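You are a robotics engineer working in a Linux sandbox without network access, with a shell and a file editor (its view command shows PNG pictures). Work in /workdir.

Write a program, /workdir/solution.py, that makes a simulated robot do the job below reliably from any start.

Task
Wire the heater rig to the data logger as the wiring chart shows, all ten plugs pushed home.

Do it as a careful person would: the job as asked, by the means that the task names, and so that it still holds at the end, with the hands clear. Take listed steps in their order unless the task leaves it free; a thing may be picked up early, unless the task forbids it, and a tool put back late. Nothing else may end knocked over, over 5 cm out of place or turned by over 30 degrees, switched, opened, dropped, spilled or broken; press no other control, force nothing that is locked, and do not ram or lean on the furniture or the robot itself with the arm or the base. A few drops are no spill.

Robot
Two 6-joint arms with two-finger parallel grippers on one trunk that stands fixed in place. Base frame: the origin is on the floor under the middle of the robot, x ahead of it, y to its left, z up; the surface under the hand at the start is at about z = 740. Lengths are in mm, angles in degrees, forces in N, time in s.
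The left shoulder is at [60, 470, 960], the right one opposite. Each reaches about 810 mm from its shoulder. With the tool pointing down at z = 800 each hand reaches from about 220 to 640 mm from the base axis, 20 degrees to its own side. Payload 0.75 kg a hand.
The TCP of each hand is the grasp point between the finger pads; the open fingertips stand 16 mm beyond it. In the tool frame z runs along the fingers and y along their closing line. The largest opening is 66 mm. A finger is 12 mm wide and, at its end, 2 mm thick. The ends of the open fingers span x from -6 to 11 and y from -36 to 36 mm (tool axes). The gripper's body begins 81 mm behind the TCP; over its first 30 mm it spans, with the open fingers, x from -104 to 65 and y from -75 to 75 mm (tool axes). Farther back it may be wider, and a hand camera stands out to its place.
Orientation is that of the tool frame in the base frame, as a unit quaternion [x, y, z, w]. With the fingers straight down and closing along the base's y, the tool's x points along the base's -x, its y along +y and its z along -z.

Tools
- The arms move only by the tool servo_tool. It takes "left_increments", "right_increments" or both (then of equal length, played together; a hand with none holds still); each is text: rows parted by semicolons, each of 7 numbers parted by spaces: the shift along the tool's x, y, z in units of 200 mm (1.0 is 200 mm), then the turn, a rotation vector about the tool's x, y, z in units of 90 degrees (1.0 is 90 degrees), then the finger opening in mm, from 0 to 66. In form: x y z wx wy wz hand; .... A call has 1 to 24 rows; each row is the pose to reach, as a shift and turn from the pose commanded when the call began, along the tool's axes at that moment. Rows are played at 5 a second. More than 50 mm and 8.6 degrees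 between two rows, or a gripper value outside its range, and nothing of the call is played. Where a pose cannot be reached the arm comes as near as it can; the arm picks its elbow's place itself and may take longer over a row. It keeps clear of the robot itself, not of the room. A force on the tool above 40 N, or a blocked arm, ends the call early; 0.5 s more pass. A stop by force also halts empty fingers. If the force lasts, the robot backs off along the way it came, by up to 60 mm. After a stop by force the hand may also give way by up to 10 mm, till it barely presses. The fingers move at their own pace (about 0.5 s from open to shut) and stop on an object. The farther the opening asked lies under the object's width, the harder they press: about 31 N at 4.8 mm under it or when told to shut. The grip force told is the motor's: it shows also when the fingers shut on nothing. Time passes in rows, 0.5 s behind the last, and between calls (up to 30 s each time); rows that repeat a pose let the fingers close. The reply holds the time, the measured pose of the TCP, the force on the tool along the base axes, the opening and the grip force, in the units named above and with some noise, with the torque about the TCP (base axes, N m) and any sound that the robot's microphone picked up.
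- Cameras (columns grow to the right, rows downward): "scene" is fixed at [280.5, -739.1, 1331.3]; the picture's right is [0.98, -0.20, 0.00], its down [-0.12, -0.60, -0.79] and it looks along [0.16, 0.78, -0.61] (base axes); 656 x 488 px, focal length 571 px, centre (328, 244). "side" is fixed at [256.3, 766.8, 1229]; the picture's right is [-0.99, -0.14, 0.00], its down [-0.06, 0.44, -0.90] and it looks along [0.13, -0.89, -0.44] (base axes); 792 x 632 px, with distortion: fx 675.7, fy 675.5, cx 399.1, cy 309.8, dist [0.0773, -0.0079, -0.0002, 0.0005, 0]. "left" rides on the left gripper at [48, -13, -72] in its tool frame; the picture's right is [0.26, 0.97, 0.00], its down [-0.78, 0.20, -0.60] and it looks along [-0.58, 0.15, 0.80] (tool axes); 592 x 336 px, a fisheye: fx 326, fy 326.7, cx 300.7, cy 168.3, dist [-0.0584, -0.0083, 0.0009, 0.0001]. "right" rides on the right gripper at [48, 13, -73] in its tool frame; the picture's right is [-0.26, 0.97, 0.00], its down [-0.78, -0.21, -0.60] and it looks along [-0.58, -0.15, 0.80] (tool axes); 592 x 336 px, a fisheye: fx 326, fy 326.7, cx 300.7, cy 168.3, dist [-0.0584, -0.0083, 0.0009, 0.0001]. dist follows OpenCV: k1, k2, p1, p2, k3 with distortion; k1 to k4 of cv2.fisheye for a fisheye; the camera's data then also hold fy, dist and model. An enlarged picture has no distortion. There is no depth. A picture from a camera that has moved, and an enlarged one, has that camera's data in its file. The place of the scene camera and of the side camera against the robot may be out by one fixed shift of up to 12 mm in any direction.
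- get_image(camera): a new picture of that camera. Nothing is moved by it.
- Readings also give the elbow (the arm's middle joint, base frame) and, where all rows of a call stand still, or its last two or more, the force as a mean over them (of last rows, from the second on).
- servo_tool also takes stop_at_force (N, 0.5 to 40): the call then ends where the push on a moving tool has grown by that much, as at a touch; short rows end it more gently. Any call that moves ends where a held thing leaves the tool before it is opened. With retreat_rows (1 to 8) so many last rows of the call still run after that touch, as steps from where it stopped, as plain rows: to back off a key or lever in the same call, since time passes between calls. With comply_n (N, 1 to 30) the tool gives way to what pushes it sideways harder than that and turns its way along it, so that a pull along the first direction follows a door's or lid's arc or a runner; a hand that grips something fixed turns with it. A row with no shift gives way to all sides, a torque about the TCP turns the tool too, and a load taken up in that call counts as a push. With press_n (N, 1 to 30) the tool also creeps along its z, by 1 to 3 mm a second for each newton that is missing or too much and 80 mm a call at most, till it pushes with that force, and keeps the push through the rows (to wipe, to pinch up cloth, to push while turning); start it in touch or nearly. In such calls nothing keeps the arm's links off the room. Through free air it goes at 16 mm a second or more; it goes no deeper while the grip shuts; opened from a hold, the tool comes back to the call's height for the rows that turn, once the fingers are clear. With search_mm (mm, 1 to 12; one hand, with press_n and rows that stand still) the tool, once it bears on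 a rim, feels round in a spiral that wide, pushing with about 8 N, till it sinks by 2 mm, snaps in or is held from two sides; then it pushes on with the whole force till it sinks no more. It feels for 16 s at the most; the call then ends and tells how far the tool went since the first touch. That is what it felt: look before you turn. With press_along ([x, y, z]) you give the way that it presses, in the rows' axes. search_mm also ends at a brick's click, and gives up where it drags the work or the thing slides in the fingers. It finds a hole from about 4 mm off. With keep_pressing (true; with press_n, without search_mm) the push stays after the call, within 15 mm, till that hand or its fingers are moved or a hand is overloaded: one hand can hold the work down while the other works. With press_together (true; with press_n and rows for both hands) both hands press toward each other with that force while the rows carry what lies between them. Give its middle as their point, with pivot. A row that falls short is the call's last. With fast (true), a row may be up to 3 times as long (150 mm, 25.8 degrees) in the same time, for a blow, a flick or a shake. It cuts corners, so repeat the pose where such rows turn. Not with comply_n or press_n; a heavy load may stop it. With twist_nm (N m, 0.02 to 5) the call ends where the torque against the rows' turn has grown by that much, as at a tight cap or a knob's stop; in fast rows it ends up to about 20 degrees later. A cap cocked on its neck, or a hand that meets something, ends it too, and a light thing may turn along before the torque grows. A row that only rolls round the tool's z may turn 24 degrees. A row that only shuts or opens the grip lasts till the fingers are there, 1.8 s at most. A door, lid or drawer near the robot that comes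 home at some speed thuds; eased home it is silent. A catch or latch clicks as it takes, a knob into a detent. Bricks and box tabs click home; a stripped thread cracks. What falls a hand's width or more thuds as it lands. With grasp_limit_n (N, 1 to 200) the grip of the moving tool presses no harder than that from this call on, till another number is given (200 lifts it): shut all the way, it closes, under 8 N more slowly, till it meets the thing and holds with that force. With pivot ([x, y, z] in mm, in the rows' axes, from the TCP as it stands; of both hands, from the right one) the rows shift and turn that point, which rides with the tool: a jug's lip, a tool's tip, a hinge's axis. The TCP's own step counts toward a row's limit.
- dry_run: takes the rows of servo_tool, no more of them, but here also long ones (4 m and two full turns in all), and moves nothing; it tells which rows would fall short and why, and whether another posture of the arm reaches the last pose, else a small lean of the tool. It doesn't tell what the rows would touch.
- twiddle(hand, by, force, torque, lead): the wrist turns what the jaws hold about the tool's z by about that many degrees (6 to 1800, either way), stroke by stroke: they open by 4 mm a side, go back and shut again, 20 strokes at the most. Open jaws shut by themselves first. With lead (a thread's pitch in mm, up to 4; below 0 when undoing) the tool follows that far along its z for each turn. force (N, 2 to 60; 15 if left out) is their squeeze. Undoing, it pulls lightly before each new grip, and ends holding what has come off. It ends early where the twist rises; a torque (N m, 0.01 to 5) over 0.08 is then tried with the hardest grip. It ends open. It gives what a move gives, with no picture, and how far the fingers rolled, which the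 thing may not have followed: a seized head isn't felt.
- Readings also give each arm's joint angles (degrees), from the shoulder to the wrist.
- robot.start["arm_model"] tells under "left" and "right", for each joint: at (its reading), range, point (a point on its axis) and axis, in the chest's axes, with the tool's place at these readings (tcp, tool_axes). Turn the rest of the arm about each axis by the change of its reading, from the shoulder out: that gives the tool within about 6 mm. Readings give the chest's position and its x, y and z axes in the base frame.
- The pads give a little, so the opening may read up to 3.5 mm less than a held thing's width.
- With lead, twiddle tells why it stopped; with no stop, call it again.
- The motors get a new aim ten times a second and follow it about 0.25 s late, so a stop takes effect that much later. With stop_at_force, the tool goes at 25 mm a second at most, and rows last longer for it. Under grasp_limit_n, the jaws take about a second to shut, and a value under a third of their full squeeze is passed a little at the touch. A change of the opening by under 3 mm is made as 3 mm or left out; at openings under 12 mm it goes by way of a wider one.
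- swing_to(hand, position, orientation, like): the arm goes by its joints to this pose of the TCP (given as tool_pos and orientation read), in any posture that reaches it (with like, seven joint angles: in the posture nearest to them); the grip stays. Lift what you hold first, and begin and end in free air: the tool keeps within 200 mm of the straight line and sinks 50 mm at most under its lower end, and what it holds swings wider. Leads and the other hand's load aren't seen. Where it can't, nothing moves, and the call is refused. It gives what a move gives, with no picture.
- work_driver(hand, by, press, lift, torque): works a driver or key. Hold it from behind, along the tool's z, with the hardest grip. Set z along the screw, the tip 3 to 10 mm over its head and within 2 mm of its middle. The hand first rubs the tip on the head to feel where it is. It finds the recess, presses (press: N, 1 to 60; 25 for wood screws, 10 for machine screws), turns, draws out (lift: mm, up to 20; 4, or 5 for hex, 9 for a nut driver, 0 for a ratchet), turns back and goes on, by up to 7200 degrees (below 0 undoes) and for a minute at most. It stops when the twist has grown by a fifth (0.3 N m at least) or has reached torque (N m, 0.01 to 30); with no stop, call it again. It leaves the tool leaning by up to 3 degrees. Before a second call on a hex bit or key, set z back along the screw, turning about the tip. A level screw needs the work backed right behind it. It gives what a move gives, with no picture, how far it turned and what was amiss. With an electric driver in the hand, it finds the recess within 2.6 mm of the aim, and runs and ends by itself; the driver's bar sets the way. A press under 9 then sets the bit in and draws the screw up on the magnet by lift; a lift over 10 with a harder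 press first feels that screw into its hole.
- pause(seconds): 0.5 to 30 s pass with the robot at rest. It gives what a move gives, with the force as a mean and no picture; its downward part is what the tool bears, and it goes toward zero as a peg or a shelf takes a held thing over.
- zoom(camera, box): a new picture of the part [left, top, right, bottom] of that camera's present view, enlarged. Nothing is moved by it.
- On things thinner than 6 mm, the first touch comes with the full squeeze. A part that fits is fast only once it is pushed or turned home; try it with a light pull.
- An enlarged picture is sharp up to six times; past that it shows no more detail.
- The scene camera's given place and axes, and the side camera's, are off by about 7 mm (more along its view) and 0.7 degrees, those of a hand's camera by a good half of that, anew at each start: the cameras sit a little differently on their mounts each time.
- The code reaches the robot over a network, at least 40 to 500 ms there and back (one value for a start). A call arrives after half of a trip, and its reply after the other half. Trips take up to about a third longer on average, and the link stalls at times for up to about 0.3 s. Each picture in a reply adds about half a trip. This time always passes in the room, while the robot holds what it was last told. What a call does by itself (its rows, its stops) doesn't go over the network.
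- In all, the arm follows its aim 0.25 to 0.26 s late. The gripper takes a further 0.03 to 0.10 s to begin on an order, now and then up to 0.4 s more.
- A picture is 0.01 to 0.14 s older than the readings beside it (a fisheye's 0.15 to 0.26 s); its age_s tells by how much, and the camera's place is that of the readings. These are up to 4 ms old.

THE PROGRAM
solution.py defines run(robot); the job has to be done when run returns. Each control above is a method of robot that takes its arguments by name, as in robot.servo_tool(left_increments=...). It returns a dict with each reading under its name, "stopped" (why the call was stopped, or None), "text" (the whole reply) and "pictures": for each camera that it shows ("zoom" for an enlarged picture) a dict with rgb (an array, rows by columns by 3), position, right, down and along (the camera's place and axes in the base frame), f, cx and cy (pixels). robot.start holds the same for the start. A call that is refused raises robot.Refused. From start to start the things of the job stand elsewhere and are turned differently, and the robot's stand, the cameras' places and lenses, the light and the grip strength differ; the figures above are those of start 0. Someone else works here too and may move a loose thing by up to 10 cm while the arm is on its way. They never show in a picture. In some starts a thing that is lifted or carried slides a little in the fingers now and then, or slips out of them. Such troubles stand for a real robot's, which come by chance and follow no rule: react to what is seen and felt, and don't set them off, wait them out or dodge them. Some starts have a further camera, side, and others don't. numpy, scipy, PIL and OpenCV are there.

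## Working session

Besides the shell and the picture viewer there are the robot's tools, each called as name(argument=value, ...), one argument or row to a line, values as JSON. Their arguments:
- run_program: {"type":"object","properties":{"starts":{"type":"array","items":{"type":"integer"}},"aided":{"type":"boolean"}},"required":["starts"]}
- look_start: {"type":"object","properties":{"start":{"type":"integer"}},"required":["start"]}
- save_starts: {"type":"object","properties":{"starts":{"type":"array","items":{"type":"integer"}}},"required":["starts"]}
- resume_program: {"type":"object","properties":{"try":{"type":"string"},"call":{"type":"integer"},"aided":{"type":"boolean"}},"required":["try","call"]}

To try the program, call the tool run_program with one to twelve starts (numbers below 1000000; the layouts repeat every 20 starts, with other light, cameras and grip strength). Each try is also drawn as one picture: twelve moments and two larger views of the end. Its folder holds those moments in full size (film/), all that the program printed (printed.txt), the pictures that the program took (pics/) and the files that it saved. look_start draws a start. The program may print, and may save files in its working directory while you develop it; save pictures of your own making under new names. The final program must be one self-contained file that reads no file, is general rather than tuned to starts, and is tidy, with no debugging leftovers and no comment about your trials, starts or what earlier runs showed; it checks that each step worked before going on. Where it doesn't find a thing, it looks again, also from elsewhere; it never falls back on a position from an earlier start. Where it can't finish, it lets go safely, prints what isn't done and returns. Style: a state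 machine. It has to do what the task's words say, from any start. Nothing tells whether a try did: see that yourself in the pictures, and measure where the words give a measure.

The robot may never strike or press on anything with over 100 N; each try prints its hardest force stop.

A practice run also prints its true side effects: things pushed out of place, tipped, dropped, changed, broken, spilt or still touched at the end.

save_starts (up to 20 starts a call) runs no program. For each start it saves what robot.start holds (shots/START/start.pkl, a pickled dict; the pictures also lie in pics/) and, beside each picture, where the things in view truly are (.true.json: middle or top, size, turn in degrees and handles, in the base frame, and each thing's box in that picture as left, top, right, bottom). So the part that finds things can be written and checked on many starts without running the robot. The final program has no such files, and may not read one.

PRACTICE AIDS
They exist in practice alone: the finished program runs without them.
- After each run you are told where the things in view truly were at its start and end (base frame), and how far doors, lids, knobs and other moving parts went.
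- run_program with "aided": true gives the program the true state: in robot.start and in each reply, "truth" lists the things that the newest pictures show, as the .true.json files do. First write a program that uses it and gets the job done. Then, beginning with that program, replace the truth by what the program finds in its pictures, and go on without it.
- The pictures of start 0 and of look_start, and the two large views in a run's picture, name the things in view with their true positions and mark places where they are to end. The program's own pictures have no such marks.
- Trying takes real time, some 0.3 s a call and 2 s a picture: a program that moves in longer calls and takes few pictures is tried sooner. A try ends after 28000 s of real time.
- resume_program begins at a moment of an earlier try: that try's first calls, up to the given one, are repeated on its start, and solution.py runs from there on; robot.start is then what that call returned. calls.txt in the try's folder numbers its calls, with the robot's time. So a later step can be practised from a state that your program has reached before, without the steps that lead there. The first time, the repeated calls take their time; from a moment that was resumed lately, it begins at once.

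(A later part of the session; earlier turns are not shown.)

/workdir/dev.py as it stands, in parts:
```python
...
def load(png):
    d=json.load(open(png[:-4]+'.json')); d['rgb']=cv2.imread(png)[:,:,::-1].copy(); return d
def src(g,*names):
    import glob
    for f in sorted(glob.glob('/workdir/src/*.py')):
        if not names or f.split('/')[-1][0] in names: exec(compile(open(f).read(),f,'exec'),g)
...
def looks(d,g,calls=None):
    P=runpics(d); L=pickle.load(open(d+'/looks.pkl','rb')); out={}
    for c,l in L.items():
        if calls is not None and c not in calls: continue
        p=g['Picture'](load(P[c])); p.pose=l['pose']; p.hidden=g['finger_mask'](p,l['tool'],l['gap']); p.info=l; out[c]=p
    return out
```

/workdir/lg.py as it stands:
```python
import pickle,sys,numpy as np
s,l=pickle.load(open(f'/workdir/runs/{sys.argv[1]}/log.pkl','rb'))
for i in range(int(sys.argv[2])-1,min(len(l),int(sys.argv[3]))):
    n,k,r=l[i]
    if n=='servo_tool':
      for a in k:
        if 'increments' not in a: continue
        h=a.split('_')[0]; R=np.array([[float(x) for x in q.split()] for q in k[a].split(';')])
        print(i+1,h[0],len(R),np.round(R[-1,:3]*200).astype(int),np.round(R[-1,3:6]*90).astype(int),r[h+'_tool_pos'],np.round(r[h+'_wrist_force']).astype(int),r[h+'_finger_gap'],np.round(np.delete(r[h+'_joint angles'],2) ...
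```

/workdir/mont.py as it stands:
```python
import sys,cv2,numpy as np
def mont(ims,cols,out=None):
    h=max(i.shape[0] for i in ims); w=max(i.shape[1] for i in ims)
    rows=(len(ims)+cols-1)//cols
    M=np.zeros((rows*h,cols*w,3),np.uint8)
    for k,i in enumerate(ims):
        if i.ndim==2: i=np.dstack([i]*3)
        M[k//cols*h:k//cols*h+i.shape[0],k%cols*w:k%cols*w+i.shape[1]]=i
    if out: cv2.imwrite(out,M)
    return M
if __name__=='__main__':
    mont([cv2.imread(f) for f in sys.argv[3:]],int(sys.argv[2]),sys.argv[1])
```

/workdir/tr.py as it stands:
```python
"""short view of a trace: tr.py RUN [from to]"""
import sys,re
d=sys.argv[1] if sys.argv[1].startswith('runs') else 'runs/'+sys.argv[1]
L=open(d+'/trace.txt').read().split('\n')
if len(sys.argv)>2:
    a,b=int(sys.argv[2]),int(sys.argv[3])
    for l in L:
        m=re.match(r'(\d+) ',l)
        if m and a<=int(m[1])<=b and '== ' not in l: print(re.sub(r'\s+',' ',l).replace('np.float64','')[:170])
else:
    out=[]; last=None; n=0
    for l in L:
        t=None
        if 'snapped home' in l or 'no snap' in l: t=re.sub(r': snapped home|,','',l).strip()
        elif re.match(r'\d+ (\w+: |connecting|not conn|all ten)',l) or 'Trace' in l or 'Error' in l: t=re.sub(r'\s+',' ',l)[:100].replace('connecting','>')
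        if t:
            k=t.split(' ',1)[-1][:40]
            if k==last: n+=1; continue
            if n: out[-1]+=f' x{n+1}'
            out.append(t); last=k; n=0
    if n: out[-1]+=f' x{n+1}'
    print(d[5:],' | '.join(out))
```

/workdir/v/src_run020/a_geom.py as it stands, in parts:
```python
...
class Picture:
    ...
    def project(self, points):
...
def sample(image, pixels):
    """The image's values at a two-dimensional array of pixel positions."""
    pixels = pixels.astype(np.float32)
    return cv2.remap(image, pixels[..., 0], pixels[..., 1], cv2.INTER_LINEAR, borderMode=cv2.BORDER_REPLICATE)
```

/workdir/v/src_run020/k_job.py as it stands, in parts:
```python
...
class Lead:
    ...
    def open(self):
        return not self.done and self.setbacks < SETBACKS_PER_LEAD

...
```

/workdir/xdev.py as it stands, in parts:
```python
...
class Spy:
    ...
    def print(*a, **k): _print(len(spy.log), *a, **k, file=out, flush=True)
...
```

run_program(
  starts=[97,89,93,81,102,94,85,106,84,87,95,98],
)

```text
start 97: the program ran to its end; ended at 2499 s after 1274 calls; force stops 6, the hardest at 43 N; side effects: none; picture: runs/020_start97/film.png
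truly, at the start (base frame, mm): thermocouple lead middle [329.0, 13.0, 742.0]; thermocouple plug middle [320.0, 263.0, 746.0], turned 2.0 degrees; thermocouple plug middle [338.0, -236.0, 746.0], turned -178.0 degrees; thermocouple lead middle [372.0, -119.0, 742.0]; thermocouple plug middle [383.0, 130.0, 746.0], turned -2.0 degrees; thermocouple plug middle [364.0, -368.0, 746.0], turned 178.0 degrees; thermocouple lead middle [417.0, 5.0, 742.0]; thermocouple plug middle [429.0, 255.0, 746.0], turned -3.0 degrees; thermocouple plug middle [404.0, -243.0, 746.0], turned 177.0 degrees; heater lead middle [532.0, -186.0, 742.0]; heater plug middle [510.0, 61.0, 746.0], turned 5.0 degrees; heater plug middle [554.0, -433.0, 746.0], turned -175.0 degrees; fan lead middle [481.0, 53.0, 742.0]; fan plug middle [467.0, 302.0, 746.0], turned 3.0 degrees; fan plug middle [498.0, -197.0, 746.0], turned -177.0 degrees
truly, at the end (base frame, mm): thermocouple lead middle [396.0, 20.0, 756.0]; thermocouple plug middle [522.0, 120.0, 776.0], turned -91.0 degrees; thermocouple plug middle [522.0, -80.0, 776.0], turned -90.0 degrees; thermocouple lead middle [423.0, 43.0, 755.0]; thermocouple plug middle [522.0, 210.0, 776.0], turned -90.0 degrees; thermocouple plug middle [522.0, -125.0, 776.0], turned -90.0 degrees; thermocouple lead middle [422.0, -4.0, 754.0]; thermocouple plug middle [521.0, 165.0, 776.0], turned -90.0 degrees; thermocouple plug middle [522.0, -170.0, 776.0], turned -90.0 degrees; heater lead middle [502.0, -168.0, 756.0]; heater plug middle [495.0, 46.0, 777.0], turned -49.0 degrees; heater plug middle [451.0, -308.0, 748.0], turned -92.0 degrees; fan lead middle [450.0, -47.0, 757.0]; fan plug middle [523.0, 30.0, 776.0], turned -90.0 degrees; fan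 plug middle [522.0, -215.0, 776.0], turned -90.0 degrees; antistatic foam pad middle [370.0, -720.0, 810.0]
home 8 setbacks 25 real s 2498

start 89: the program ran to its end; ended at 764 s after 458 calls; force stops 0; side effects: none; picture: runs/020_start89/film.png
truly, at the start (base frame, mm): thermocouple lead middle [279.0, 6.0, 742.0]; thermocouple plug middle [286.0, 255.0, 746.0], turned -1.0 degrees; thermocouple plug middle [273.0, -243.0, 746.0], turned 178.0 degrees; thermocouple lead middle [317.0, -113.0, 742.0]; thermocouple plug middle [322.0, 136.0, 746.0], turned -1.0 degrees; thermocouple plug middle [315.0, -363.0, 746.0], turned 179.0 degrees; thermocouple lead middle [343.0, 33.0, 742.0]; thermocouple plug middle [342.0, 283.0, 746.0], turned 0.0 degrees; thermocouple plug middle [342.0, -216.0, 746.0], turned -180.0 degrees; heater lead middle [440.0, -129.0, 742.0]; heater plug middle [453.0, 118.0, 746.0], turned -3.0 degrees; heater plug middle [431.0, -377.0, 746.0], turned 177.0 degrees; fan lead middle [468.0, 77.0, 742.0]; fan plug middle [485.0, 326.0, 746.0], turned -4.0 degrees; fan plug middle [454.0, -173.0, 746.0], turned 177.0 degrees; wiring chart middle [703.0, 17.0, 906.0], turned -93.0 degrees
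truly, at the end (base frame, mm): thermocouple lead middle [346.0, 20.0, 756.0]; thermocouple plug middle [471.0, 120.0, 776.0], turned -91.0 degrees; thermocouple plug middle [472.0, -80.0, 776.0], turned -89.0 degrees; thermocouple lead middle [372.0, 44.0, 755.0]; thermocouple plug middle [472.0, 210.0, 776.0], turned -90.0 degrees; thermocouple plug middle [471.0, -125.0, 776.0], turned -90.0 degrees; thermocouple lead middle [372.0, -3.0, 754.0]; thermocouple plug middle [472.0, 165.0, 776.0], turned -90.0 degrees; thermocouple plug middle [472.0, -170.0, 776.0], turned -90.0 degrees; heater lead middle [401.0, -100.0, 753.0]; heater plug middle [471.0, 75.0, 776.0], turned -90.0 degrees; heater plug middle [470.0, -260.0, 776.0], turned -90.0 degrees; fan lead middle [382.0, -56.0, 755.0]; fan plug middle [473.0, 30.0, 776.0], turned -90.0 degrees; fan plug middle [472.0, -215.0, 776.0], turned -90.0 degrees; antistatic foam pad middle [320.0, -720.0, 810.0]
home 10 setbacks 0 real s 903

start 93: the program ran to its end; ended at 678 s after 463 calls; force stops 0; side effects: none; picture: runs/020_start93/film.png
truly, at the start (base frame, mm): thermocouple lead middle [248.0, -23.0, 742.0]; thermocouple plug middle [255.0, 227.0, 746.0], turned -2.0 degrees; thermocouple plug middle [240.0, -272.0, 746.0], turned 178.0 degrees; thermocouple lead middle [358.0, -177.0, 743.0]; thermocouple plug middle [396.0, 69.0, 747.0], turned -11.0 degrees; thermocouple plug middle [331.0, -424.0, 746.0], turned 173.0 degrees; thermocouple lead middle [342.0, -83.0, 743.0]; thermocouple plug middle [327.0, 163.0, 746.0], turned 8.0 degrees; thermocouple plug middle [361.0, -328.0, 746.0], turned 179.0 degrees; heater lead middle [397.0, -207.0, 744.0]; heater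 plug middle [341.0, 34.0, 749.0], turned 13.0 degrees; heater plug middle [452.0, -449.0, 746.0], turned -167.0 degrees; fan lead middle [379.0, -64.0, 743.0]; fan plug middle [374.0, 184.0, 746.0], turned 1.0 degrees; fan plug middle [397.0, -310.0, 746.0], turned -167.0 degrees; wiring chart middle [655.0, -105.0, 906.0], turned -88.0 degrees
truly, at the end (base frame, mm): thermocouple lead middle [322.0, -6.0, 758.0]; thermocouple plug middle [422.0, 160.0, 776.0], turned -90.0 degrees; thermocouple plug middle [422.0, -175.0, 776.0], turned -90.0 degrees; thermocouple lead middle [343.0, -64.0, 756.0]; thermocouple plug middle [422.0, 115.0, 776.0], turned -90.0 degrees; thermocouple plug middle [422.0, -220.0, 776.0], turned -89.0 degrees; thermocouple lead middle [340.0, -44.0, 756.0]; thermocouple plug middle [422.0, 70.0, 776.0], turned -90.0 degrees; thermocouple plug middle [421.0, -130.0, 776.0], turned -90.0 degrees; heater lead middle [327.0, -154.0, 756.0]; heater plug middle [421.0, 25.0, 776.0], turned -90.0 degrees; heater plug middle [419.0, -310.0, 776.0], turned -90.0 degrees; fan lead middle [352.0, -99.0, 753.0]; fan plug middle [423.0, -20.0, 776.0], turned -90.0 degrees; fan plug middle [422.0, -265.0, 776.0], turned -90.0 degrees; wiring chart middle [655.0, -105.0, 906.0], turned -88.0 degrees
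home 10 setbacks 0 real s 915

start 81: the program ran to its end; ended at 846 s after 510 calls; force stops 0; side effects: none; picture: runs/020_start81/film.png
truly, at the start (base frame, mm): thermocouple lead middle [268.0, -32.0, 742.0]; thermocouple plug middle [265.0, 218.0, 746.0], turned 1.0 degrees; thermocouple plug middle [271.0, -281.0, 746.0], turned -179.0 degrees; thermocouple lead middle [332.0, -119.0, 743.0]; thermocouple plug middle [322.0, 130.0, 746.0], turned 0.0 degrees; thermocouple plug middle [376.0, -363.0, 746.0], turned -164.0 degrees; thermocouple lead middle [368.0, -16.0, 742.0]; thermocouple plug middle [382.0, 232.0, 746.0], turned -3.0 degrees; thermocouple plug middle [403.0, -258.0, 746.0], turned -157.0 degrees; heater lead middle [349.0, -209.0, 743.0]; heater plug middle [385.0, 30.0, 746.0], turned 3.0 degrees; heater plug middle [305.0, -451.0, 746.0], turned 171.0 degrees; fan lead middle [461.0, 6.0, 742.0]; fan plug middle [480.0, 255.0, 746.0], turned -4.0 degrees; fan plug middle [444.0, -243.0, 746.0], turned 176.0 degrees
truly, at the end (base frame, mm): thermocouple lead middle [346.0, -32.0, 756.0]; thermocouple plug middle [472.0, 70.0, 776.0], turned -90.0 degrees; thermocouple plug middle [472.0, -130.0, 776.0], turned -90.0 degrees; thermocouple lead middle [372.0, -55.0, 757.0]; thermocouple plug middle [472.0, 115.0, 776.0], turned -90.0 degrees; thermocouple plug middle [472.0, -220.0, 776.0], turned -90.0 degrees; thermocouple lead middle [372.0, -11.0, 754.0]; thermocouple plug middle [472.0, 160.0, 776.0], turned -90.0 degrees; thermocouple plug middle [471.0, -175.0, 776.0], turned -89.0 degrees; heater lead middle [375.0, -137.0, 754.0]; heater plug middle [471.0, 25.0, 776.0], turned -90.0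 degrees; heater plug middle [469.0, -310.0, 776.0], turned -90.0 degrees; fan lead middle [407.0, -97.0, 758.0]; fan plug middle [473.0, -20.0, 776.0], turned -90.0 degrees; fan plug middle [472.0, -265.0, 776.0], turned -90.0 degrees; wiring chart middle [696.0, -136.0, 906.0], turned -91.0 degrees
home 10 setbacks 3 real s 1179

start 102: the program ran to its end; ended at 968 s after 523 calls; force stops 0; side effects: none; picture: runs/020_start102/film.png
truly, at the start (base frame, mm): thermocouple lead middle [377.0, 117.0, 742.0]; thermocouple plug middle [430.0, 361.0, 746.0], turned -12.0 degrees; thermocouple plug middle [323.0, -127.0, 746.0], turned 168.0 degrees; thermocouple lead middle [379.0, -90.0, 743.0]; thermocouple plug middle [404.0, 157.0, 747.0], turned -14.0 degrees; thermocouple plug middle [383.0, -339.0, 746.0], turned -179.0 degrees; thermocouple lead middle [388.0, 30.0, 743.0]; thermocouple plug middle [361.0, 276.0, 746.0], turned 1.0 degrees; thermocouple plug middle [402.0, -217.0, 746.0], turned -178.0 degrees; heater lead middle [481.0, -174.0, 743.0]; heater plug middle [528.0, 68.0, 746.0], turned -11.0 degrees; heater plug middle [450.0, -419.0, 746.0], turned 173.0 degrees; fan lead middle [496.0, 28.0, 742.0]; fan plug middle [482.0, 278.0, 746.0], turned 3.0 degrees; fan plug middle [513.0, -221.0, 746.0], turned -177.0 degrees
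truly, at the end (base frame, mm): thermocouple lead middle [408.0, 44.0, 757.0]; thermocouple plug middle [522.0, 120.0, 776.0], turned -90.0 degrees; thermocouple plug middle [522.0, -80.0, 776.0], turned -90.0 degrees; thermocouple lead middle [429.0, 42.0, 754.0]; thermocouple plug middle [522.0, 210.0, 776.0], turned -90.0 degrees; thermocouple plug middle [522.0, -125.0, 776.0], turned -90.0 degrees; thermocouple lead middle [424.0, -9.0, 754.0]; thermocouple plug middle [522.0, 165.0, 776.0], turned -90.0 degrees; thermocouple plug middle [522.0, -170.0, 776.0], turned -90.0 degrees; heater lead middle [438.0, -95.0, 752.0]; heater plug middle [521.0, 75.0, 776.0], turned -90.0 degrees; heater plug middle [521.0, -260.0, 776.0], turned -89.0 degrees; fan lead middle [441.0, -51.0, 755.0]; fan plug middle [523.0, 30.0, 776.0], turned -91.0 degrees; fan plug middle [523.0, -215.0, 776.0], turned -90.0 degrees; antistatic foam pad middle [370.0, -720.0, 810.0]
home 10 setbacks 0 real s 1138

start 94: the program ran to its end; ended at 816 s after 548 calls; force stops 0; side effects: none; picture: runs/020_start94/film.png
truly, at the start (base frame, mm): thermocouple lead middle [219.0, -45.0, 742.0]; thermocouple plug middle [216.0, 204.0, 746.0], turned 1.0 degrees; thermocouple plug middle [223.0, -295.0, 746.0], turned -179.0 degrees; thermocouple lead middle [290.0, -74.0, 742.0]; thermocouple plug middle [283.0, 175.0, 746.0], turned 2.0 degrees; thermocouple plug middle [299.0, -324.0, 746.0], turned -178.0 degrees; thermocouple lead middle [323.0, 81.0, 742.0]; thermocouple plug middle [344.0, 330.0, 746.0], turned -5.0 degrees; thermocouple plug middle [320.0, -168.0, 746.0], turned -174.0 degrees; heater lead middle [359.0, -163.0, 742.0]; heater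 plug middle [350.0, 85.0, 746.0], turned 2.0 degrees; heater plug middle [367.0, -410.0, 746.0], turned -178.0 degrees; fan lead middle [415.0, 83.0, 743.0]; fan plug middle [456.0, 329.0, 746.0], turned -9.0 degrees; fan plug middle [376.0, -164.0, 746.0], turned 171.0 degrees; wiring chart middle [654.0, 6.0, 906.0], turned -87.0 degrees
truly, at the end (base frame, mm): thermocouple lead middle [295.0, 21.0, 756.0]; thermocouple plug middle [422.0, 120.0, 776.0], turned -90.0 degrees; thermocouple plug middle [421.0, -80.0, 776.0], turned -90.0 degrees; thermocouple lead middle [324.0, 32.0, 758.0]; thermocouple plug middle [422.0, 210.0, 776.0], turned -91.0 degrees; thermocouple plug middle [422.0, -125.0, 776.0], turned -90.0 degrees; thermocouple lead middle [323.0, 1.0, 754.0]; thermocouple plug middle [422.0, 165.0, 776.0], turned -91.0 degrees; thermocouple plug middle [422.0, -170.0, 776.0], turned -90.0 degrees; heater lead middle [325.0, -87.0, 753.0]; heater plug middle [420.0, 75.0, 776.0], turned -90.0 degrees; heater plug middle [421.0, -260.0, 776.0], turned -90.0 degrees; fan lead middle [317.0, -85.0, 755.0]; fan plug middle [423.0, 30.0, 776.0], turned -90.0 degrees; fan plug middle [423.0, -215.0, 776.0], turned -90.0 degrees; antistatic foam pad middle [400.0, -717.0, 813.0]
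home 10 setbacks 0 real s 1034

start 85: the program ran to its end; ended at 919 s after 461 calls; force stops 0; side effects: none; picture: runs/020_start85/film.png
truly, at the start (base frame, mm): thermocouple lead middle [324.0, 63.0, 742.0]; thermocouple plug middle [329.0, 312.0, 746.0], turned -1.0 degrees; thermocouple plug middle [319.0, -187.0, 746.0], turned 179.0 degrees; thermocouple lead middle [357.0, -64.0, 742.0]; thermocouple plug middle [364.0, 185.0, 746.0], turned -1.0 degrees; thermocouple plug middle [353.0, -313.0, 746.0], turned 179.0 degrees; thermocouple lead middle [390.0, 21.0, 742.0]; thermocouple plug middle [382.0, 270.0, 746.0], turned 2.0 degrees; thermocouple plug middle [395.0, -228.0, 746.0], turned -178.0 degrees; heater lead middle [512.0, -109.0, 742.0]; heater plug middle [484.0, 137.0, 746.0], turned 6.0 degrees; heater plug middle [540.0, -355.0, 746.0], turned -174.0 degrees; fan lead middle [487.0, 16.0, 742.0]; fan plug middle [464.0, 265.0, 746.0], turned 5.0 degrees; fan plug middle [511.0, -233.0, 746.0], turned -175.0 degrees
truly, at the end (base frame, mm): thermocouple lead middle [396.0, 18.0, 756.0]; thermocouple plug middle [522.0, 120.0, 776.0], turned -90.0 degrees; thermocouple plug middle [522.0, -80.0, 776.0], turned -90.0 degrees; thermocouple lead middle [420.0, 44.0, 757.0]; thermocouple plug middle [522.0, 210.0, 776.0], turned -90.0 degrees; thermocouple plug middle [521.0, -125.0, 776.0], turned -90.0 degrees; thermocouple lead middle [424.0, -7.0, 755.0]; thermocouple plug middle [522.0, 165.0, 776.0], turned -90.0 degrees; thermocouple plug middle [522.0, -170.0, 776.0], turned -90.0 degrees; heater lead middle [424.0, -89.0, 752.0]; heater plug middle [521.0, 75.0, 776.0], turned -90.0 degrees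; heater plug middle [521.0, -260.0, 776.0], turned -90.0 degrees; fan lead middle [417.0, -68.0, 754.0]; fan plug middle [523.0, 30.0, 776.0], turned -90.0 degrees; fan plug middle [523.0, -215.0, 776.0], turned -90.0 degrees; antistatic foam pad middle [370.0, -720.0, 810.0]
home 10 setbacks 0 real s 1045

start 106: the program ran to its end; ended at 936 s after 516 calls; force stops 0; side effects: none; picture: runs/020_start106/film.png
truly, at the start (base frame, mm): thermocouple lead middle [349.0, -32.0, 742.0]; thermocouple plug middle [364.0, 217.0, 746.0], turned -3.0 degrees; thermocouple plug middle [334.0, -281.0, 746.0], turned 177.0 degrees; thermocouple lead middle [475.0, -197.0, 743.0]; thermocouple plug middle [518.0, 47.0, 747.0], turned -16.0 degrees; thermocouple plug middle [452.0, -446.0, 746.0], turned 175.0 degrees; thermocouple lead middle [432.0, 27.0, 743.0]; thermocouple plug middle [472.0, 270.0, 746.0], turned -8.0 degrees; thermocouple plug middle [404.0, -217.0, 746.0], turned 178.0 degrees; heater lead middle [414.0, -113.0, 744.0]; heater plug middle [428.0, 132.0, 746.0], turned -13.0 degrees; heater plug middle [413.0, -361.0, 746.0], turned 179.0 degrees; fan lead middle [494.0, -109.0, 742.0]; fan plug middle [492.0, 141.0, 746.0], turned 0.0 degrees; fan plug middle [494.0, -358.0, 746.0], turned -180.0 degrees; wiring chart middle [766.0, -106.0, 906.0], turned -91.0 degrees
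truly, at the end (base frame, mm): thermocouple lead middle [422.0, -8.0, 756.0]; thermocouple plug middle [522.0, 160.0, 776.0], turned -90.0 degrees; thermocouple plug middle [522.0, -175.0, 776.0], turned -90.0 degrees; thermocouple lead middle [431.0, -68.0, 755.0]; thermocouple plug middle [522.0, 70.0, 776.0], turned -90.0 degrees; thermocouple plug middle [522.0, -130.0, 776.0], turned -89.0 degrees; thermocouple lead middle [443.0, -55.0, 752.0]; thermocouple plug middle [522.0, 115.0, 776.0], turned -90.0 degrees; thermocouple plug middle [522.0, -220.0, 776.0], turned -90.0 degrees; heater lead middle [439.0, -156.0, 752.0]; heater plug middle [521.0, 25.0, 776.0], turned -89.0 degrees; heater plug middle [521.0, -310.0, 776.0], turned -90.0 degrees; fan lead middle [437.0, -175.0, 753.0]; fan plug middle [523.0, -20.0, 776.0], turned -90.0 degrees; fan plug middle [523.0, -265.0, 776.0], turned -90.0 degrees
home 10 setbacks 2 real s 1192

start 84: the program ran to its end; ended at 859 s after 490 calls; force stops 0; side effects: none; picture: runs/020_start84/film.png
truly, at the start (base frame, mm): thermocouple lead middle [324.0, 25.0, 742.0]; thermocouple plug middle [319.0, 275.0, 746.0], turned 1.0 degrees; thermocouple plug middle [328.0, -224.0, 746.0], turned -179.0 degrees; thermocouple lead middle [356.0, -104.0, 742.0]; thermocouple plug middle [373.0, 145.0, 746.0], turned -4.0 degrees; thermocouple plug middle [340.0, -353.0, 746.0], turned 176.0 degrees; thermocouple lead middle [419.0, 21.0, 742.0]; thermocouple plug middle [428.0, 269.0, 746.0], turned -10.0 degrees; thermocouple plug middle [414.0, -228.0, 746.0], turned 178.0 degrees; heater lead middle [440.0, -73.0, 742.0]; heater plug middle [438.0, 175.0, 746.0], turned 4.0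 degrees; heater plug middle [443.0, -321.0, 746.0], turned -179.0 degrees; fan lead middle [493.0, -62.0, 742.0]; fan plug middle [509.0, 187.0, 746.0], turned -3.0 degrees; fan plug middle [479.0, -312.0, 746.0], turned 177.0 degrees
truly, at the end (base frame, mm): thermocouple lead middle [396.0, 18.0, 756.0]; thermocouple plug middle [522.0, 120.0, 776.0], turned -90.0 degrees; thermocouple plug middle [522.0, -80.0, 776.0], turned -90.0 degrees; thermocouple lead middle [425.0, 36.0, 755.0]; thermocouple plug middle [522.0, 210.0, 776.0], turned -90.0 degrees; thermocouple plug middle [522.0, -125.0, 776.0], turned -90.0 degrees; thermocouple lead middle [424.0, -9.0, 754.0]; thermocouple plug middle [522.0, 165.0, 776.0], turned -90.0 degrees; thermocouple plug middle [522.0, -170.0, 776.0], turned -90.0 degrees; heater lead middle [442.0, -89.0, 752.0]; heater plug middle [521.0, 75.0, 776.0], turned -90.0 degrees; heater plug middle [521.0, -260.0, 776.0], turned -90.0 degrees; fan lead middle [418.0, -60.0, 754.0]; fan plug middle [523.0, 30.0, 776.0], turned -90.0 degrees; fan plug middle [522.0, -215.0, 776.0], turned -90.0 degrees; antistatic foam pad middle [370.0, -720.0, 810.0]
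home 10 setbacks 0 real s 1023

start 87: the program ran to its end; ended at 813 s after 553 calls; force stops 0; side effects: none; picture: runs/020_start87/film.png
truly, at the start (base frame, mm): thermocouple lead middle [227.0, 49.0, 742.0]; thermocouple plug middle [227.0, 298.0, 746.0], turned 0.0 degrees; thermocouple plug middle [226.0, -201.0, 746.0], turned 180.0 degrees; thermocouple lead middle [248.0, -26.0, 742.0]; thermocouple plug middle [260.0, 222.0, 746.0], turned -3.0 degrees; thermocouple plug middle [237.0, -276.0, 746.0], turned 176.0 degrees; thermocouple lead middle [307.0, 79.0, 742.0]; thermocouple plug middle [312.0, 329.0, 746.0], turned -1.0 degrees; thermocouple plug middle [300.0, -170.0, 746.0], turned 179.0 degrees; heater lead middle [368.0, -111.0, 743.0]; heater plug middle [389.0, 135.0, 747.0], turned -4.0 degrees; heater plug middle [346.0, -358.0, 746.0], turned 175.0 degrees; fan lead middle [388.0, 2.0, 742.0]; fan plug middle [377.0, 252.0, 746.0], turned 3.0 degrees; fan plug middle [402.0, -247.0, 746.0], turned -177.0 degrees; wiring chart middle [652.0, -124.0, 906.0], turned -89.0 degrees
truly, at the end (base frame, mm): thermocouple lead middle [295.0, 19.0, 756.0]; thermocouple plug middle [422.0, 120.0, 776.0], turned -90.0 degrees; thermocouple plug middle [421.0, -80.0, 776.0], turned -90.0 degrees; thermocouple lead middle [321.0, 40.0, 756.0]; thermocouple plug middle [422.0, 210.0, 776.0], turned -90.0 degrees; thermocouple plug middle [422.0, -125.0, 776.0], turned -90.0 degrees; thermocouple lead middle [326.0, 4.0, 753.0]; thermocouple plug middle [422.0, 165.0, 776.0], turned -90.0 degrees; thermocouple plug middle [422.0, -170.0, 776.0], turned -89.0 degrees; heater lead middle [322.0, -93.0, 754.0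]; heater plug middle [421.0, 75.0, 776.0], turned -90.0 degrees; heater plug middle [421.0, -260.0, 776.0], turned -90.0 degrees; fan lead middle [344.0, -57.0, 756.0]; fan plug middle [423.0, 30.0, 776.0], turned -90.0 degrees; fan plug middle [423.0, -215.0, 776.0], turned -90.0 degrees; wiring chart middle [652.0, -124.0, 906.0], turned -89.0 degrees
home 10 setbacks 0 real s 942

start 95: the program ran to its end; ended at 775 s after 542 calls; force stops 0; side effects: none; picture: runs/020_start95/film.png
truly, at the start (base frame, mm): thermocouple lead middle [245.0, 61.0, 742.0]; thermocouple plug middle [261.0, 310.0, 746.0], turned -4.0 degrees; thermocouple plug middle [228.0, -188.0, 746.0], turned 176.0 degrees; thermocouple lead middle [252.0, -158.0, 742.0]; thermocouple plug middle [264.0, 90.0, 746.0], turned -3.0 degrees; thermocouple plug middle [241.0, -408.0, 746.0], turned 177.0 degrees; thermocouple lead middle [389.0, 102.0, 742.0]; thermocouple plug middle [389.0, 350.0, 746.0], turned 1.0 degrees; thermocouple plug middle [421.0, -144.0, 746.0], turned -167.0 degrees; heater lead middle [362.0, -108.0, 743.0]; heater plug middle [427.0, 119.0, 746.0], turned -13.0 degrees; heater plug middle [333.0, -348.0, 746.0], turned 171.0 degrees; fan lead middle [379.0, -23.0, 744.0]; fan plug middle [405.0, 218.0, 746.0], turned -13.0 degrees; fan plug middle [385.0, -258.0, 747.0], turned -160.0 degrees; wiring chart middle [656.0, -95.0, 906.0], turned -91.0 degrees
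truly, at the end (base frame, mm): thermocouple lead middle [296.0, 18.0, 756.0]; thermocouple plug middle [422.0, 120.0, 776.0], turned -90.0 degrees; thermocouple plug middle [422.0, -80.0, 776.0], turned -90.0 degrees; thermocouple lead middle [322.0, -3.0, 754.0]; thermocouple plug middle [422.0, 165.0, 776.0], turned -90.0 degrees; thermocouple plug middle [421.0, -170.0, 776.0], turned -90.0 degrees; thermocouple lead middle [331.0, 53.0, 753.0]; thermocouple plug middle [422.0, 210.0, 776.0], turned -90.0 degrees; thermocouple plug middle [422.0, -125.0, 776.0], turned -90.0 degrees; heater lead middle [331.0, -105.0, 754.0]; heater plug middle [420.0, 75.0, 776.0], turned -89.0 degrees; heater plug middle [421.0, -260.0, 776.0], turned -90.0 degrees; fan lead middle [326.0, -72.0, 754.0]; fan plug middle [423.0, 30.0, 776.0], turned -91.0 degrees; fan plug middle [423.0, -215.0, 776.0], turned -90.0 degrees; wiring chart middle [656.0, -95.0, 906.0], turned -91.0 degrees
home 10 setbacks 1 real s 958

start 98: the program ran to its end; ended at 1005 s after 512 calls; force stops 0; side effects: none; picture: runs/020_start98/film.png
truly, at the start (base frame, mm): thermocouple lead middle [289.0, 63.0, 742.0]; thermocouple plug middle [306.0, 312.0, 746.0], turned -4.0 degrees; thermocouple plug middle [272.0, -186.0, 746.0], turned 176.0 degrees; thermocouple lead middle [441.0, -160.0, 743.0]; thermocouple plug middle [447.0, 89.0, 746.0], turned 3.0 degrees; thermocouple plug middle [435.0, -409.0, 746.0], turned 179.0 degrees; thermocouple lead middle [428.0, 100.0, 744.0]; thermocouple plug middle [408.0, 344.0, 746.0], turned 8.0 degrees; thermocouple plug middle [463.0, -140.0, 749.0], turned -176.0 degrees; heater lead middle [390.0, -130.0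, 742.0]; heater plug middle [400.0, 118.0, 746.0], turned -1.0 degrees; heater plug middle [379.0, -377.0, 746.0], turned 178.0 degrees; fan lead middle [428.0, 29.0, 744.0]; fan plug middle [400.0, 275.0, 746.0], turned 1.0 degrees; fan plug middle [457.0, -216.0, 747.0], turned -171.0 degrees; wiring chart middle [705.0, 19.0, 906.0], turned -87.0 degrees
truly, at the end (base frame, mm): thermocouple lead middle [371.0, -4.0, 757.0]; thermocouple plug middle [472.0, 165.0, 776.0], turned -90.0 degrees; thermocouple plug middle [472.0, -170.0, 776.0], turned -90.0 degrees; thermocouple lead middle [420.0, -38.0, 758.0]; thermocouple plug middle [472.0, 120.0, 776.0], turned -90.0 degrees; thermocouple plug middle [471.0, -80.0, 776.0], turned -90.0 degrees; thermocouple lead middle [405.0, 57.0, 753.0]; thermocouple plug middle [471.0, 210.0, 776.0], turned -90.0 degrees; thermocouple plug middle [472.0, -125.0, 776.0], turned -90.0 degrees; heater lead middle [371.0, -90.0, 756.0]; heater plug middle [470.0, 75.0, 776.0], turned -90.0 degrees; heater plug middle [471.0, -260.0, 776.0], turned -90.0 degrees; fan lead middle [413.0, -39.0, 755.0]; fan plug middle [473.0, 30.0, 776.0], turned -90.0 degrees; fan plug middle [473.0, -215.0, 776.0], turned -90.0 degrees; antistatic foam pad middle [320.0, -720.0, 810.0]
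home 10 setbacks 1 real s 1213
```

```bash
cd /workdir; cp -r src v/src_run020; for d in runs/020_*; do python tr.py $d | sed -E 's/ \| [0-9]+ (CH [123]|BASE|FIN|AIR|HEATER|FAN|TACHO|24 V)( |$)/ . /g' | cut -c1-1500; done; python tr.py 020_start97 44 135
```

```text
020_start102 42 > BASE to CH 2 . | 109 CH 2 | 150 > HEATER to 24 V . | 244 24 V | 254 > FAN to TACHO . | 331 FAN | 341 > FIN to CH 3 . | 421 FIN | 431 > AIR to CH 1 . | 495 AIR | 521 all ten plugs are home
020_start106 42 > AIR to CH 1 | 69 fetch: the fingers closed to 26.4 mm on the yellow plug | 83 fetch: the fingers closed to 25.8 mm on the yellow plug . | 156 CH 1 | 166 > FAN to TACHO . | 235 TACHO | 245 > FIN to CH 3 . | 323 FIN | 333 > HEATER to 24 V . | 413 24 V | 423 > BASE to CH 2 . | 488 BASE | 514 all ten plugs are home
020_start81 46 > FAN to TACHO . | 116 FAN | 128 > BASE to CH 2 . | 186 carry: the right hand did not get where it was sent x2 | 195 regrip: the right hand did not get where it was sent . | 260 > HEATER to 24 V . | 329 24 V | 339 > FIN to CH 3 . | 405 CH 3 | 415 > AIR to CH 1 . | 482 AIR | 508 all ten plugs are home
020_start84 46 > FAN to TACHO . | 138 TACHO | 148 > HEATER to 24 V . | 211 24 V | 221 > FIN to CH 3 . | 300 FIN | 310 > BASE to CH 2 . | 379 CH 2 | 389 > AIR to CH 1 . | 462 AIR | 488 all ten plugs are home
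020_start85 42 > FAN to TACHO . | 105 FAN | 117 > HEATER to 24 V . | 203 HEATER | 213 > FIN to CH 3 . | 282 FIN | 292 > BASE to CH 2 . | 360 CH 2 | 370 > AIR to CH 1 . | 433 AIR | 459 all ten plugs are home
020_start87 44 > FAN to TACHO . | 111 FAN: pushed in but no snap was heard | 124 > HEATER to 24 V . | 189 24 V | 199 > FIN to CH 3 . | 275 FIN | 285 > BASE to CH 2 . | 361 BASE | 371 > AIR to CH 1 . | 525 AIR | 551 all ten plugs are home
020_start89 46 > FAN to TACHO . | 111 FAN | 121 > HEATER to 24 V . | 184 24 V | 194 > FIN to CH 3 . | 268 FIN | 278 > BASE to CH 2 . | 354 CH 2 | 364 > AIR to CH 1 . | 430 AIR | 456 all ten plugs are home
020_start93 44 > FIN to CH 3 . | 116 CH 3 | 134 > AIR to CH 1 . | 206 CH 1 | 218 > FAN to TACHO . | 281 FAN | 295 > HEATER to 24 V . | 362 24 V | 372 > BASE to CH 2 . | 435 BASE | 461 all ten plugs are home
020_start94 46 > FAN to TACHO . | 140 TACHO | 154 > HEATER to 24 V . | 219 24 V | 229 > FIN to CH 3 . | 302 FIN | 312 > BASE to CH 2 . | 383 CH 2 | 393 > AIR to CH 1 . | 520 CH 1 | 546 all ten plugs are home
020_start95 42 > FAN to TACHO . | 107 FAN | 129 > BASE to CH 2 | 169 fetch: the yellow plug lies where the fingers cannot get at it . | 223 BASE | 237 > HEATER to 24 V . | 310 24 V | 324 > FIN to CH 3 . | 431 CH 3 | 441 > AIR to CH 1 . | 514 AIR | 540 all ten plugs are home
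020_start97 44 > HEATER to 24 V | 197 fetch: stopped in row 9 (left hand): the force on the tool passed its limit at 40 N (the reading | 222 carry: stopped in row 9 (left hand): the force on the tool passed its limit at 40 N (the reading | 224 carry: stopped in row 5 (left hand): the force on the tool passed its limit at 40 N (the reading | 239 fetch: the fingers closed to 16.7 mm on the red plug x2 | 268 fetch: the fingers closed to 17.4 mm on the red plug x3 | 316 fetch: stopped in row 6 (right hand): the held thing left the tool; the commanded pose is now th | 333 fetch: stopped in row 3 (right hand): the held thing left the tool; the commanded pose is now th x2 | 391 carry: stopped in row 6 (left hand): the force on the tool passed its limit at 40 N (the reading x3 | 426 give_up: stopped in row 5 (left hand): the held thing left the tool; the commanded pose is now t | 441 > FAN to TACHO . | 505 FAN | 519 > FIN to CH 3 . | 590 FIN | 600 > BASE to CH 2 . | 666 CH 2 | 678 > AIR to CH 1 . | 744 AIR | 772 > 24 V to HEATER | 809 carry: stopped in row 9 (left hand): the held thing left the tool; the commanded pose is now the | 858 fetch: no red plug was found x7 | 1204 choose: no whole lead was found x2 | 1272 not connected: HEATER to 24 V
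020_start98 42 > BASE to CH 2 | 53 fetch: the fingers closed to 21.1 mm on the yellow plug . | 152 BASE | 166 > AIR to CH 1 . | 240 CH 1 | 252 > FAN to TACHO . | 323 FAN: pushed in but no snap was heard | 338 > HEATER to 24 V . | 404 24 V | 414 > FIN to CH 3 . | 484 FIN | 510 all ten plugs are home
44 loose [('y', 427, 252, 745, 88, 1.37), ('y', 381, 126, 746, 89, 1.36), ('y', 319, 259, 747, 94, 1.34), ('r', 509, 58, 746, 95, 1.31), ('b', 466, 299, 746, 94, 1.36)]
44 loose [('y', 400, -245, 747, -93, 1.4), ('y', 334, -237, 748, -88, 1.4), ('y', 360, -370, 746, -91, 1.39), ('r', 551, -435, 745, -84, 1.3), ('b', 494, -197, 747, -86, 
44 connecting HEATER to 24 V
46 grip 3.8 [17, 15, 0, 180, 4.0, 0.5, False, False] roll 0 [ 551.2 -435.5 745.7] [-84.7 0.5 -2.6]
50 near 0.67 [-4.7 2.4 -4.7 3.3 -1.1 -0.3]
52 near 0.71 [-0.7 -0.3 0.2 -1. -2.1 -0.3]
57 down -1.7 [-1.9 -0.2 -1.1] [-2.6 0.4 2.7]
60 tug [ 525.5 -426.8 780.8] [-19. 3.1 -2.1] [ 8.5 0.6 -4. ] 13.0
61 tug [ 508.8 -423.6 781.9] [-2.2 -0.2 -3.3] [ 8.2 1.3 -3.8] 13.0
62 tug [ 483.9 -412.7 784.1] [-20.2 6.8 -5.5] [ 8. 2. -4.2] 13.0
63 tug [ 468.3 -404.5 784.5] [-4.6 -1.4 -5.8] [ 7.4 1.9 -4.4] 13.0
64 tug [ 449.6 -386.3 787.7] [-20.9 11.2 -9. ] [ 7.3 1.2 -4.9] 13.0
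65 tug [ 436.4 -374.6 786. ] [-7.7 -0.6 -7.4] [ 9.4 2.7 -5.1] 13.0
66 tug [ 424.8 -351.8 789.7] [-18. 13. -11.] [ 7.8 2.1 -5.4] 13.0
67 tug [ 416.7 -339.2 786.9] [-10. 0.4 -8.2] [5.9 1.7 0.5] 13.0
68 tug [ 411.5 -314.3 788.1] [-16.4 14.9 -9.5] [ 0.7 -3.1 -0.6] 13.0
69 tug [ 407.5 -302.8 786.5] [-12.4 3.5 -7.8] [ 7. -0.6 -0.4] 13.0
70 tug [ 410.5 -280.3 789.9] [-18.8 24.4 -11.2] [ 0.5 -3.7 0. ] 13.0
71 tug [ 410.1 -266.2 787.4] [-18.4 10.3 -8.7] [ 4.7 -5.1 -1. ] 13.0
72 tug [ 408.5 -267.4 786.3] [-16.8 11.5 -7.6] [ 8.3 -1.9 -1.8] 13.0
73 tug [ 409.3 -266.2 786.3] [-17.5 10.3 -7.6] [ 8.7 -2. -2.3] 13.0
74 tug [ 409.2 -266.2 786.1] [-17.4 10.3 -7.4] [ 9.8 -0.6 -3.1] 13.0
75 tug [ 409. -267.4 785.7] [-17.3 11.4 -7. ] [ 9.5 -3.3 -1.4] 13.0
76 tug [ 408.8 -267.3 785.6] [-17.1 11.4 -7. ] [ 8.7 -2.5 -2.8] 13.0
77 tug [ 408.6 -267.9 785.2] [-16.9 11.9 -6.6] [11.7 -0.7 -3.3] 13.0
78 tug [ 408.2 -267.9 785. ] [-16.5 12. -6.3] [ 6.1 -4.5 -2.5] 13.0
79 tug [ 408.7 -267.8 785.2] [-17. 11.8 -6.5] [10.7 -2. -2.4] 13.0
88 grip 3.8 [17, 15, -10, 180, 4.0, 0.5, False, False] roll 0 [ 552.5 -429. 746.9] [-87. 0.5 -6.7]
92 near 0.92 [ 0.1 1. -0. -5.4 -0.1 -0.2]
97 down -1.7 [-0.5 -0.1 1.7] [-2.4 0.4 3.1]
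100 tug [ 532.4 -427.3 781.5] [-18. 1.6 -2.2] [ 8.9 -0.3 -3.1] 13.0
101 tug [ 515. -426.2 783.1] [-0.6 0.5 -3.8] [ 8.4 -0.9 -3.2] 13.0
102 tug [ 487.5 -416.3 785.5] [-17.1 5.8 -6.2] [ 5.7 0. -3.3] 13.0
103 tug [ 472.5 -409.5 784.2] [-2.1 -1. -4.9] [ 6.6 -0.1 -3.6] 13.0
104 tug [ 450.3 -390.2 787.3] [-16.8 8.5 -7.9] [ 6.1 0.8 -3.4] 13.0
105 tug [ 435. -379.6 786.8] [-1.5 -2.2 -7.5] [ 6.7 0.9 -3.4] 13.0
106 tug [ 419.7 -354. 789.8] [-10.4 7.3 -10.4] [ 6.7 0.3 -4.4] 13.0
107 tug [ 411.4 -344.2 785.4] [-2.1 -2.4 -6.1] [1. 0.9 0.6] 13.0
108 tug [ 405.1 -316.3 788.6] [-9.8 8.5 -9.3] [6.2 0.3 0.2] 13.0
109 tug [ 403.8 -288.5 791.6] [-14.6 23.9 -12.2] [ 2.7 -1.3 -1.7] 13.0
110 tug [ 402.4 -272.9 788.5] [-13.2 8.3 -9.2] [ 5.6 -4.7 -0.9] 13.0
111 tug [ 402.9 -272.3 789.3] [-13.7 7.7 -10. ] [ 4.7 -4.5 -1.3] 13.0
112 tug [ 402. -271.5 788.7] [-12.8 6.9 -9.4] [ 9.7 -2.6 -2.7] 13.0
113 tug [ 402.3 -271.2 788.5] [-13.1 6.5 -9.2] [11.3 -1.4 -1.4] 13.0
114 tug [ 401.8 -272.3 788. ] [-12.6 7.7 -8.7] [ 8.7 -2.3 -1.4] 13.0
115 tug [ 401.5 -272.5 787.6] [-12.2 7.9 -8.3] [ 7.9 -2.7 -2.3] 13.0
116 tug [ 401.8 -271.8 787.6] [-12.5 7.2 -8.3] [ 8.9 -2.2 -1.9] 13.0
117 tug [ 401.1 -272.6 786.8] [-11.8 7.9 -7.4] [ 7.5 -3.6 -2.1] 13.0
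118 tug [ 401.5 -271.8 786.7] [-12.2 7.2 -7.4] [ 9. -1.7 -1.9] 13.0
119 tug [ 398.6 -270.3 786.8] [-30. 18.9 -7.5] [20.7 -1.2 -7.5] 13.0
120 tug [ 396.8 -268.7 789.8] [-28.2 17.3 -10.5] [20.8 -3. -7.3] 13.0
121 tug [ 390.2 -261.8 788.4] [-21.6 10.4 -9.1] [18.6 -2.1 -5. ] 13.0
122 tug [ 389.5 -262. 787.9] [-20.8 10.6 -8.6] [15.6 -2.9 -4.3] 13.0
123 tug [ 389.4 -263. 787.5] [-20.7 11.6 -8.2] [18.8 -0.4 -8. ] 13.0
124 tug [ 390. -262.2 787.7] [-21.4 10.8 -8.3] [19.8 -1.6 -5.8] 13.0
125 tug [ 389.4 -264. 787.3] [-20.7 12.6 -8. ] [17.5 -1.8 -6. ] 13.0
126 tug [ 389.3 -263.5 787.2] [-20.6 12.1 -7.9] [16.7 -2.4 -6.7] 13.0
127 tug [ 388.6 -263.1 787.5] [-20. 11.7 -8.1] [18.2 -1.7 -6. ] 13.0
128 tug [ 386.8 -262.1 786.6] [-18.2 10.7 -7.3] [15.3 -1.3 -4.1] 13.0
```

```bash
cd /workdir && cat > t51.py <<'EOF'
# brushes: the look before and the look after
import dev,sys,pickle,re,glob
from dev import *
src(globals())
ims=[]
for d in sorted(glob.glob('runs/'+sys.argv[1]+'_*')):
    if len(sys.argv)>2 and d.split('start')[1] in sys.argv[2:]: continue
    T=open(d+'/trace.txt').read(); L=pickle.load(open(d+'/looks.pkl','rb'))
    for m in re.finditer(r'^(\d+) brush \[(.*?)\] \[(.*?)\] (-?\d+) (-?\d+) (-?\d+) (\d+) (\d+)\n(\d+) (.*)',T,re.M):
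        c=int(m[1]); mid=np.array(m[2].split(),float); way=np.array(m[3].split(),float)
        for k in (max(q for q in L if q<=c),min(q for q in L if q>c)):
            p=looks(d,globals(),[k])[k]
            x,y=np.meshgrid(mid[0]+np.arange(70,-70,-.75),mid[1]+np.arange(70,-70,-.75),indexing='ij')
            im=sample(p.rgb,p.project(np.stack([x,y,0*x+750],-1)))[:,:,::-1].clip(0,255).astype(np.uint8).copy()
            if k<=c:
                a,b=(way*int(m[i]) for i in (4,5)); cv2.arrowedLine(im,*[(int(93-e[1]/.75),int(93-e[0]/.75)) for e in (a,b)],(255,255,255),1)
                cv2.putText(im,f'{d.split("start")[1]}:{c}',(2,14),0,.5,(255,255,255),1); print(d[-3:],c,m[10][:70])
            ims.append(im)
print(len(ims)//2); mont(ims,10,'v/a.png')
EOF
export OMP_NUM_THREADS=1 OPENBLAS_NUM_THREADS=1; python t51.py 020; python tr.py 020_start81 150 215 | grep -v "^[0-9]* BASE \["; python lg.py 020_start81 183 200
```

```text
102 256 swept [-1.2 -0.4  1.3] [-5.5 -5.3  1.8]
102 262 swept [-0.4 -1.1  0.7] [-6.7 -2.8  1.8]
102 343 swept [0.2 3.5 2.9] [-4.5 -3.5  1.5]
106 247 swept [0.1 0.1 1.8] [-4.9 -3.7  1.5]
106 335 swept [2.4 1.5 2.1] [-6.9  6.9  1.2]
t81 147 swept [0.3 0.3 1.1] [-5.6 -3.5  1.5]
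t81 202 swept [0.9 3.9 4.4] [-7.2 -6.4  1.9]
t81 208 swept [0.6 2.  3.4] [-6.8 -5.   1.8]
t81 215 swept [-4.3 10.   6.1] [-5.2 -8.7  2.1]
t81 262 swept [3.  2.  0.8] [-8.7 11.2  1.9]
t84 223 swept [0.5 1.1 1. ] [-6.1 -4.1  1.3]
t87 201 swept [ 1.5 -0.5  3.5] [-4.4 -4.9  1.5]
t89 196 swept [0.8 0.1 1.9] [-4.4 -4.1  1.8]
t94 231 swept [ 1.7 -1.4  0.1] [-4.8 -3.9  2.3]
t97 774 swept [ 1.   1.1 -2.5] [-8.3 10.7  1.5]
15
152 swept [0.3 0.3 1.1] [-5.6 -3.5 1.5]
155 grip 1.7 [21, 25, 0, 0, 5.5, 4.6, True, False] roll 0 [ 401.5 -227. 747.5] [-77.1 -0.2 -1.6]
158 near 0.98 [-0.6 0. -1.7 1. 0.3 -0.8]
160 down 0.4 [-1.3 1.1 0.4] [-4.3 -4.1 3.4]
179 ! heard: snap
181 BASE: snapped home
186 carry: the right hand did not get where it was sent
189 carry: the right hand did not get where it was sent
195 regrip: the right hand did not get where it was sent
202 brush [ 404.7 -208.8 756.7] [0.7 0.7 0. ] -23 46 46 0 45
205 swept [0.9 3.9 4.4] [-7.2 -6.4 1.9]
208 brush [ 403.6 -201.8 755.5] [1. 0. 0.] -30 55 55 0 0
212 swept [0.6 2. 3.4] [-6.8 -5. 1.8]
215 brush [ 415.6 -196. 756.3] [0. 1. 0.] -23 40 40 0 45
183 l 6 [-22  -3 -39] [ 1 -1  0] [464.5, 164.2, 817.3] [ 1 -1 -4] 33.0 [ 44  32  95 -27  40  60] 
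184 l 7 [  2   3 -62] [0 1 0] [443.5, 166.7, 878.2] [ 6 -5 -3] 33.0 [ 45  23  97 -24  46  58] 
185 l 12 [  75  168 -135] [ -5  24 -30] [325.6, 331.6, 982.2] [ 4 -3  0] 66.0 [ 28  -9 115   0  74  55] 
186 r 8 [ 5 68  3] [-1  0 -2] [422.7, -229.1, 804.4] [ -4 -25   1] 26.4 [ 42  25 110 -31  36  70] 
188 l 2 [-2 -6  6] [-1  0  0] [327.1, 331.4, 976.4] [-3  2 -1] 66.0 [ 28  -8 115   0  74  55] 
189 r 6 [-7  3 -9] [-1 -1  0] [425.1, -229.0, 806.0] [  1 -21  -4] 26.4 [ 41  25 110 -31  36  69] 
191 l 2 [  2   1 -11] [ 2 -1  0] [326.3, 331.2, 982.7] [ 2  0 -2] 66.0 [ 28  -9 115   0  74  55] 
192 r 8 [ 37 -42   1] [3 0 4] [395.8, -243.6, 806.1] [12 -5 -6] 26.4 [ 43  21 119 -38  32  81] 
193 r 9 [35  7 38] [ 1  1 -2] [394.1, -245.4, 772.0] [ 10 -15  11] 26.4 [ 44  26 120 -46  28  91] 
194 r 4 [-12 -13   0] [ 1 -1  2] [375.0, -215.5, 769.1] [ 2  2 -1] 33.6 [ 48  26 120 -46  26  91] 
195 r 7 [  0  31 -43] [-5 -1 -3] [357.5, -189.6, 799.6] [ 0 -1 -5] 33.2 [ 52  21 120 -38  28  84] 
197 l 2 [-1  4 14] [-2  1  0] [327.0, 330.7, 975.9] [-2  0  1] 66.0 [ 28  -8 115   0  74  55] 
198 r 6 [-13  -1 -27] [0 0 0] [357.1, -190.2, 829.6] [ 0  0 -4] 33.2 [ 52  17 120 -33  32  78] 
199 r 7 [  3   5 -65] [-1  1 -1] [329.2, -189.4, 888.5] [ 0  0 -4] 33.2 [ 55   7 120 -26  41  71] 
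200 r 10 [ -34 -134 -101] [ 4 23 30] [324.8, -322.2, 989.0] [ 0  1 -3] 66.0 [ 26  -9 114   5  75  53] 
```

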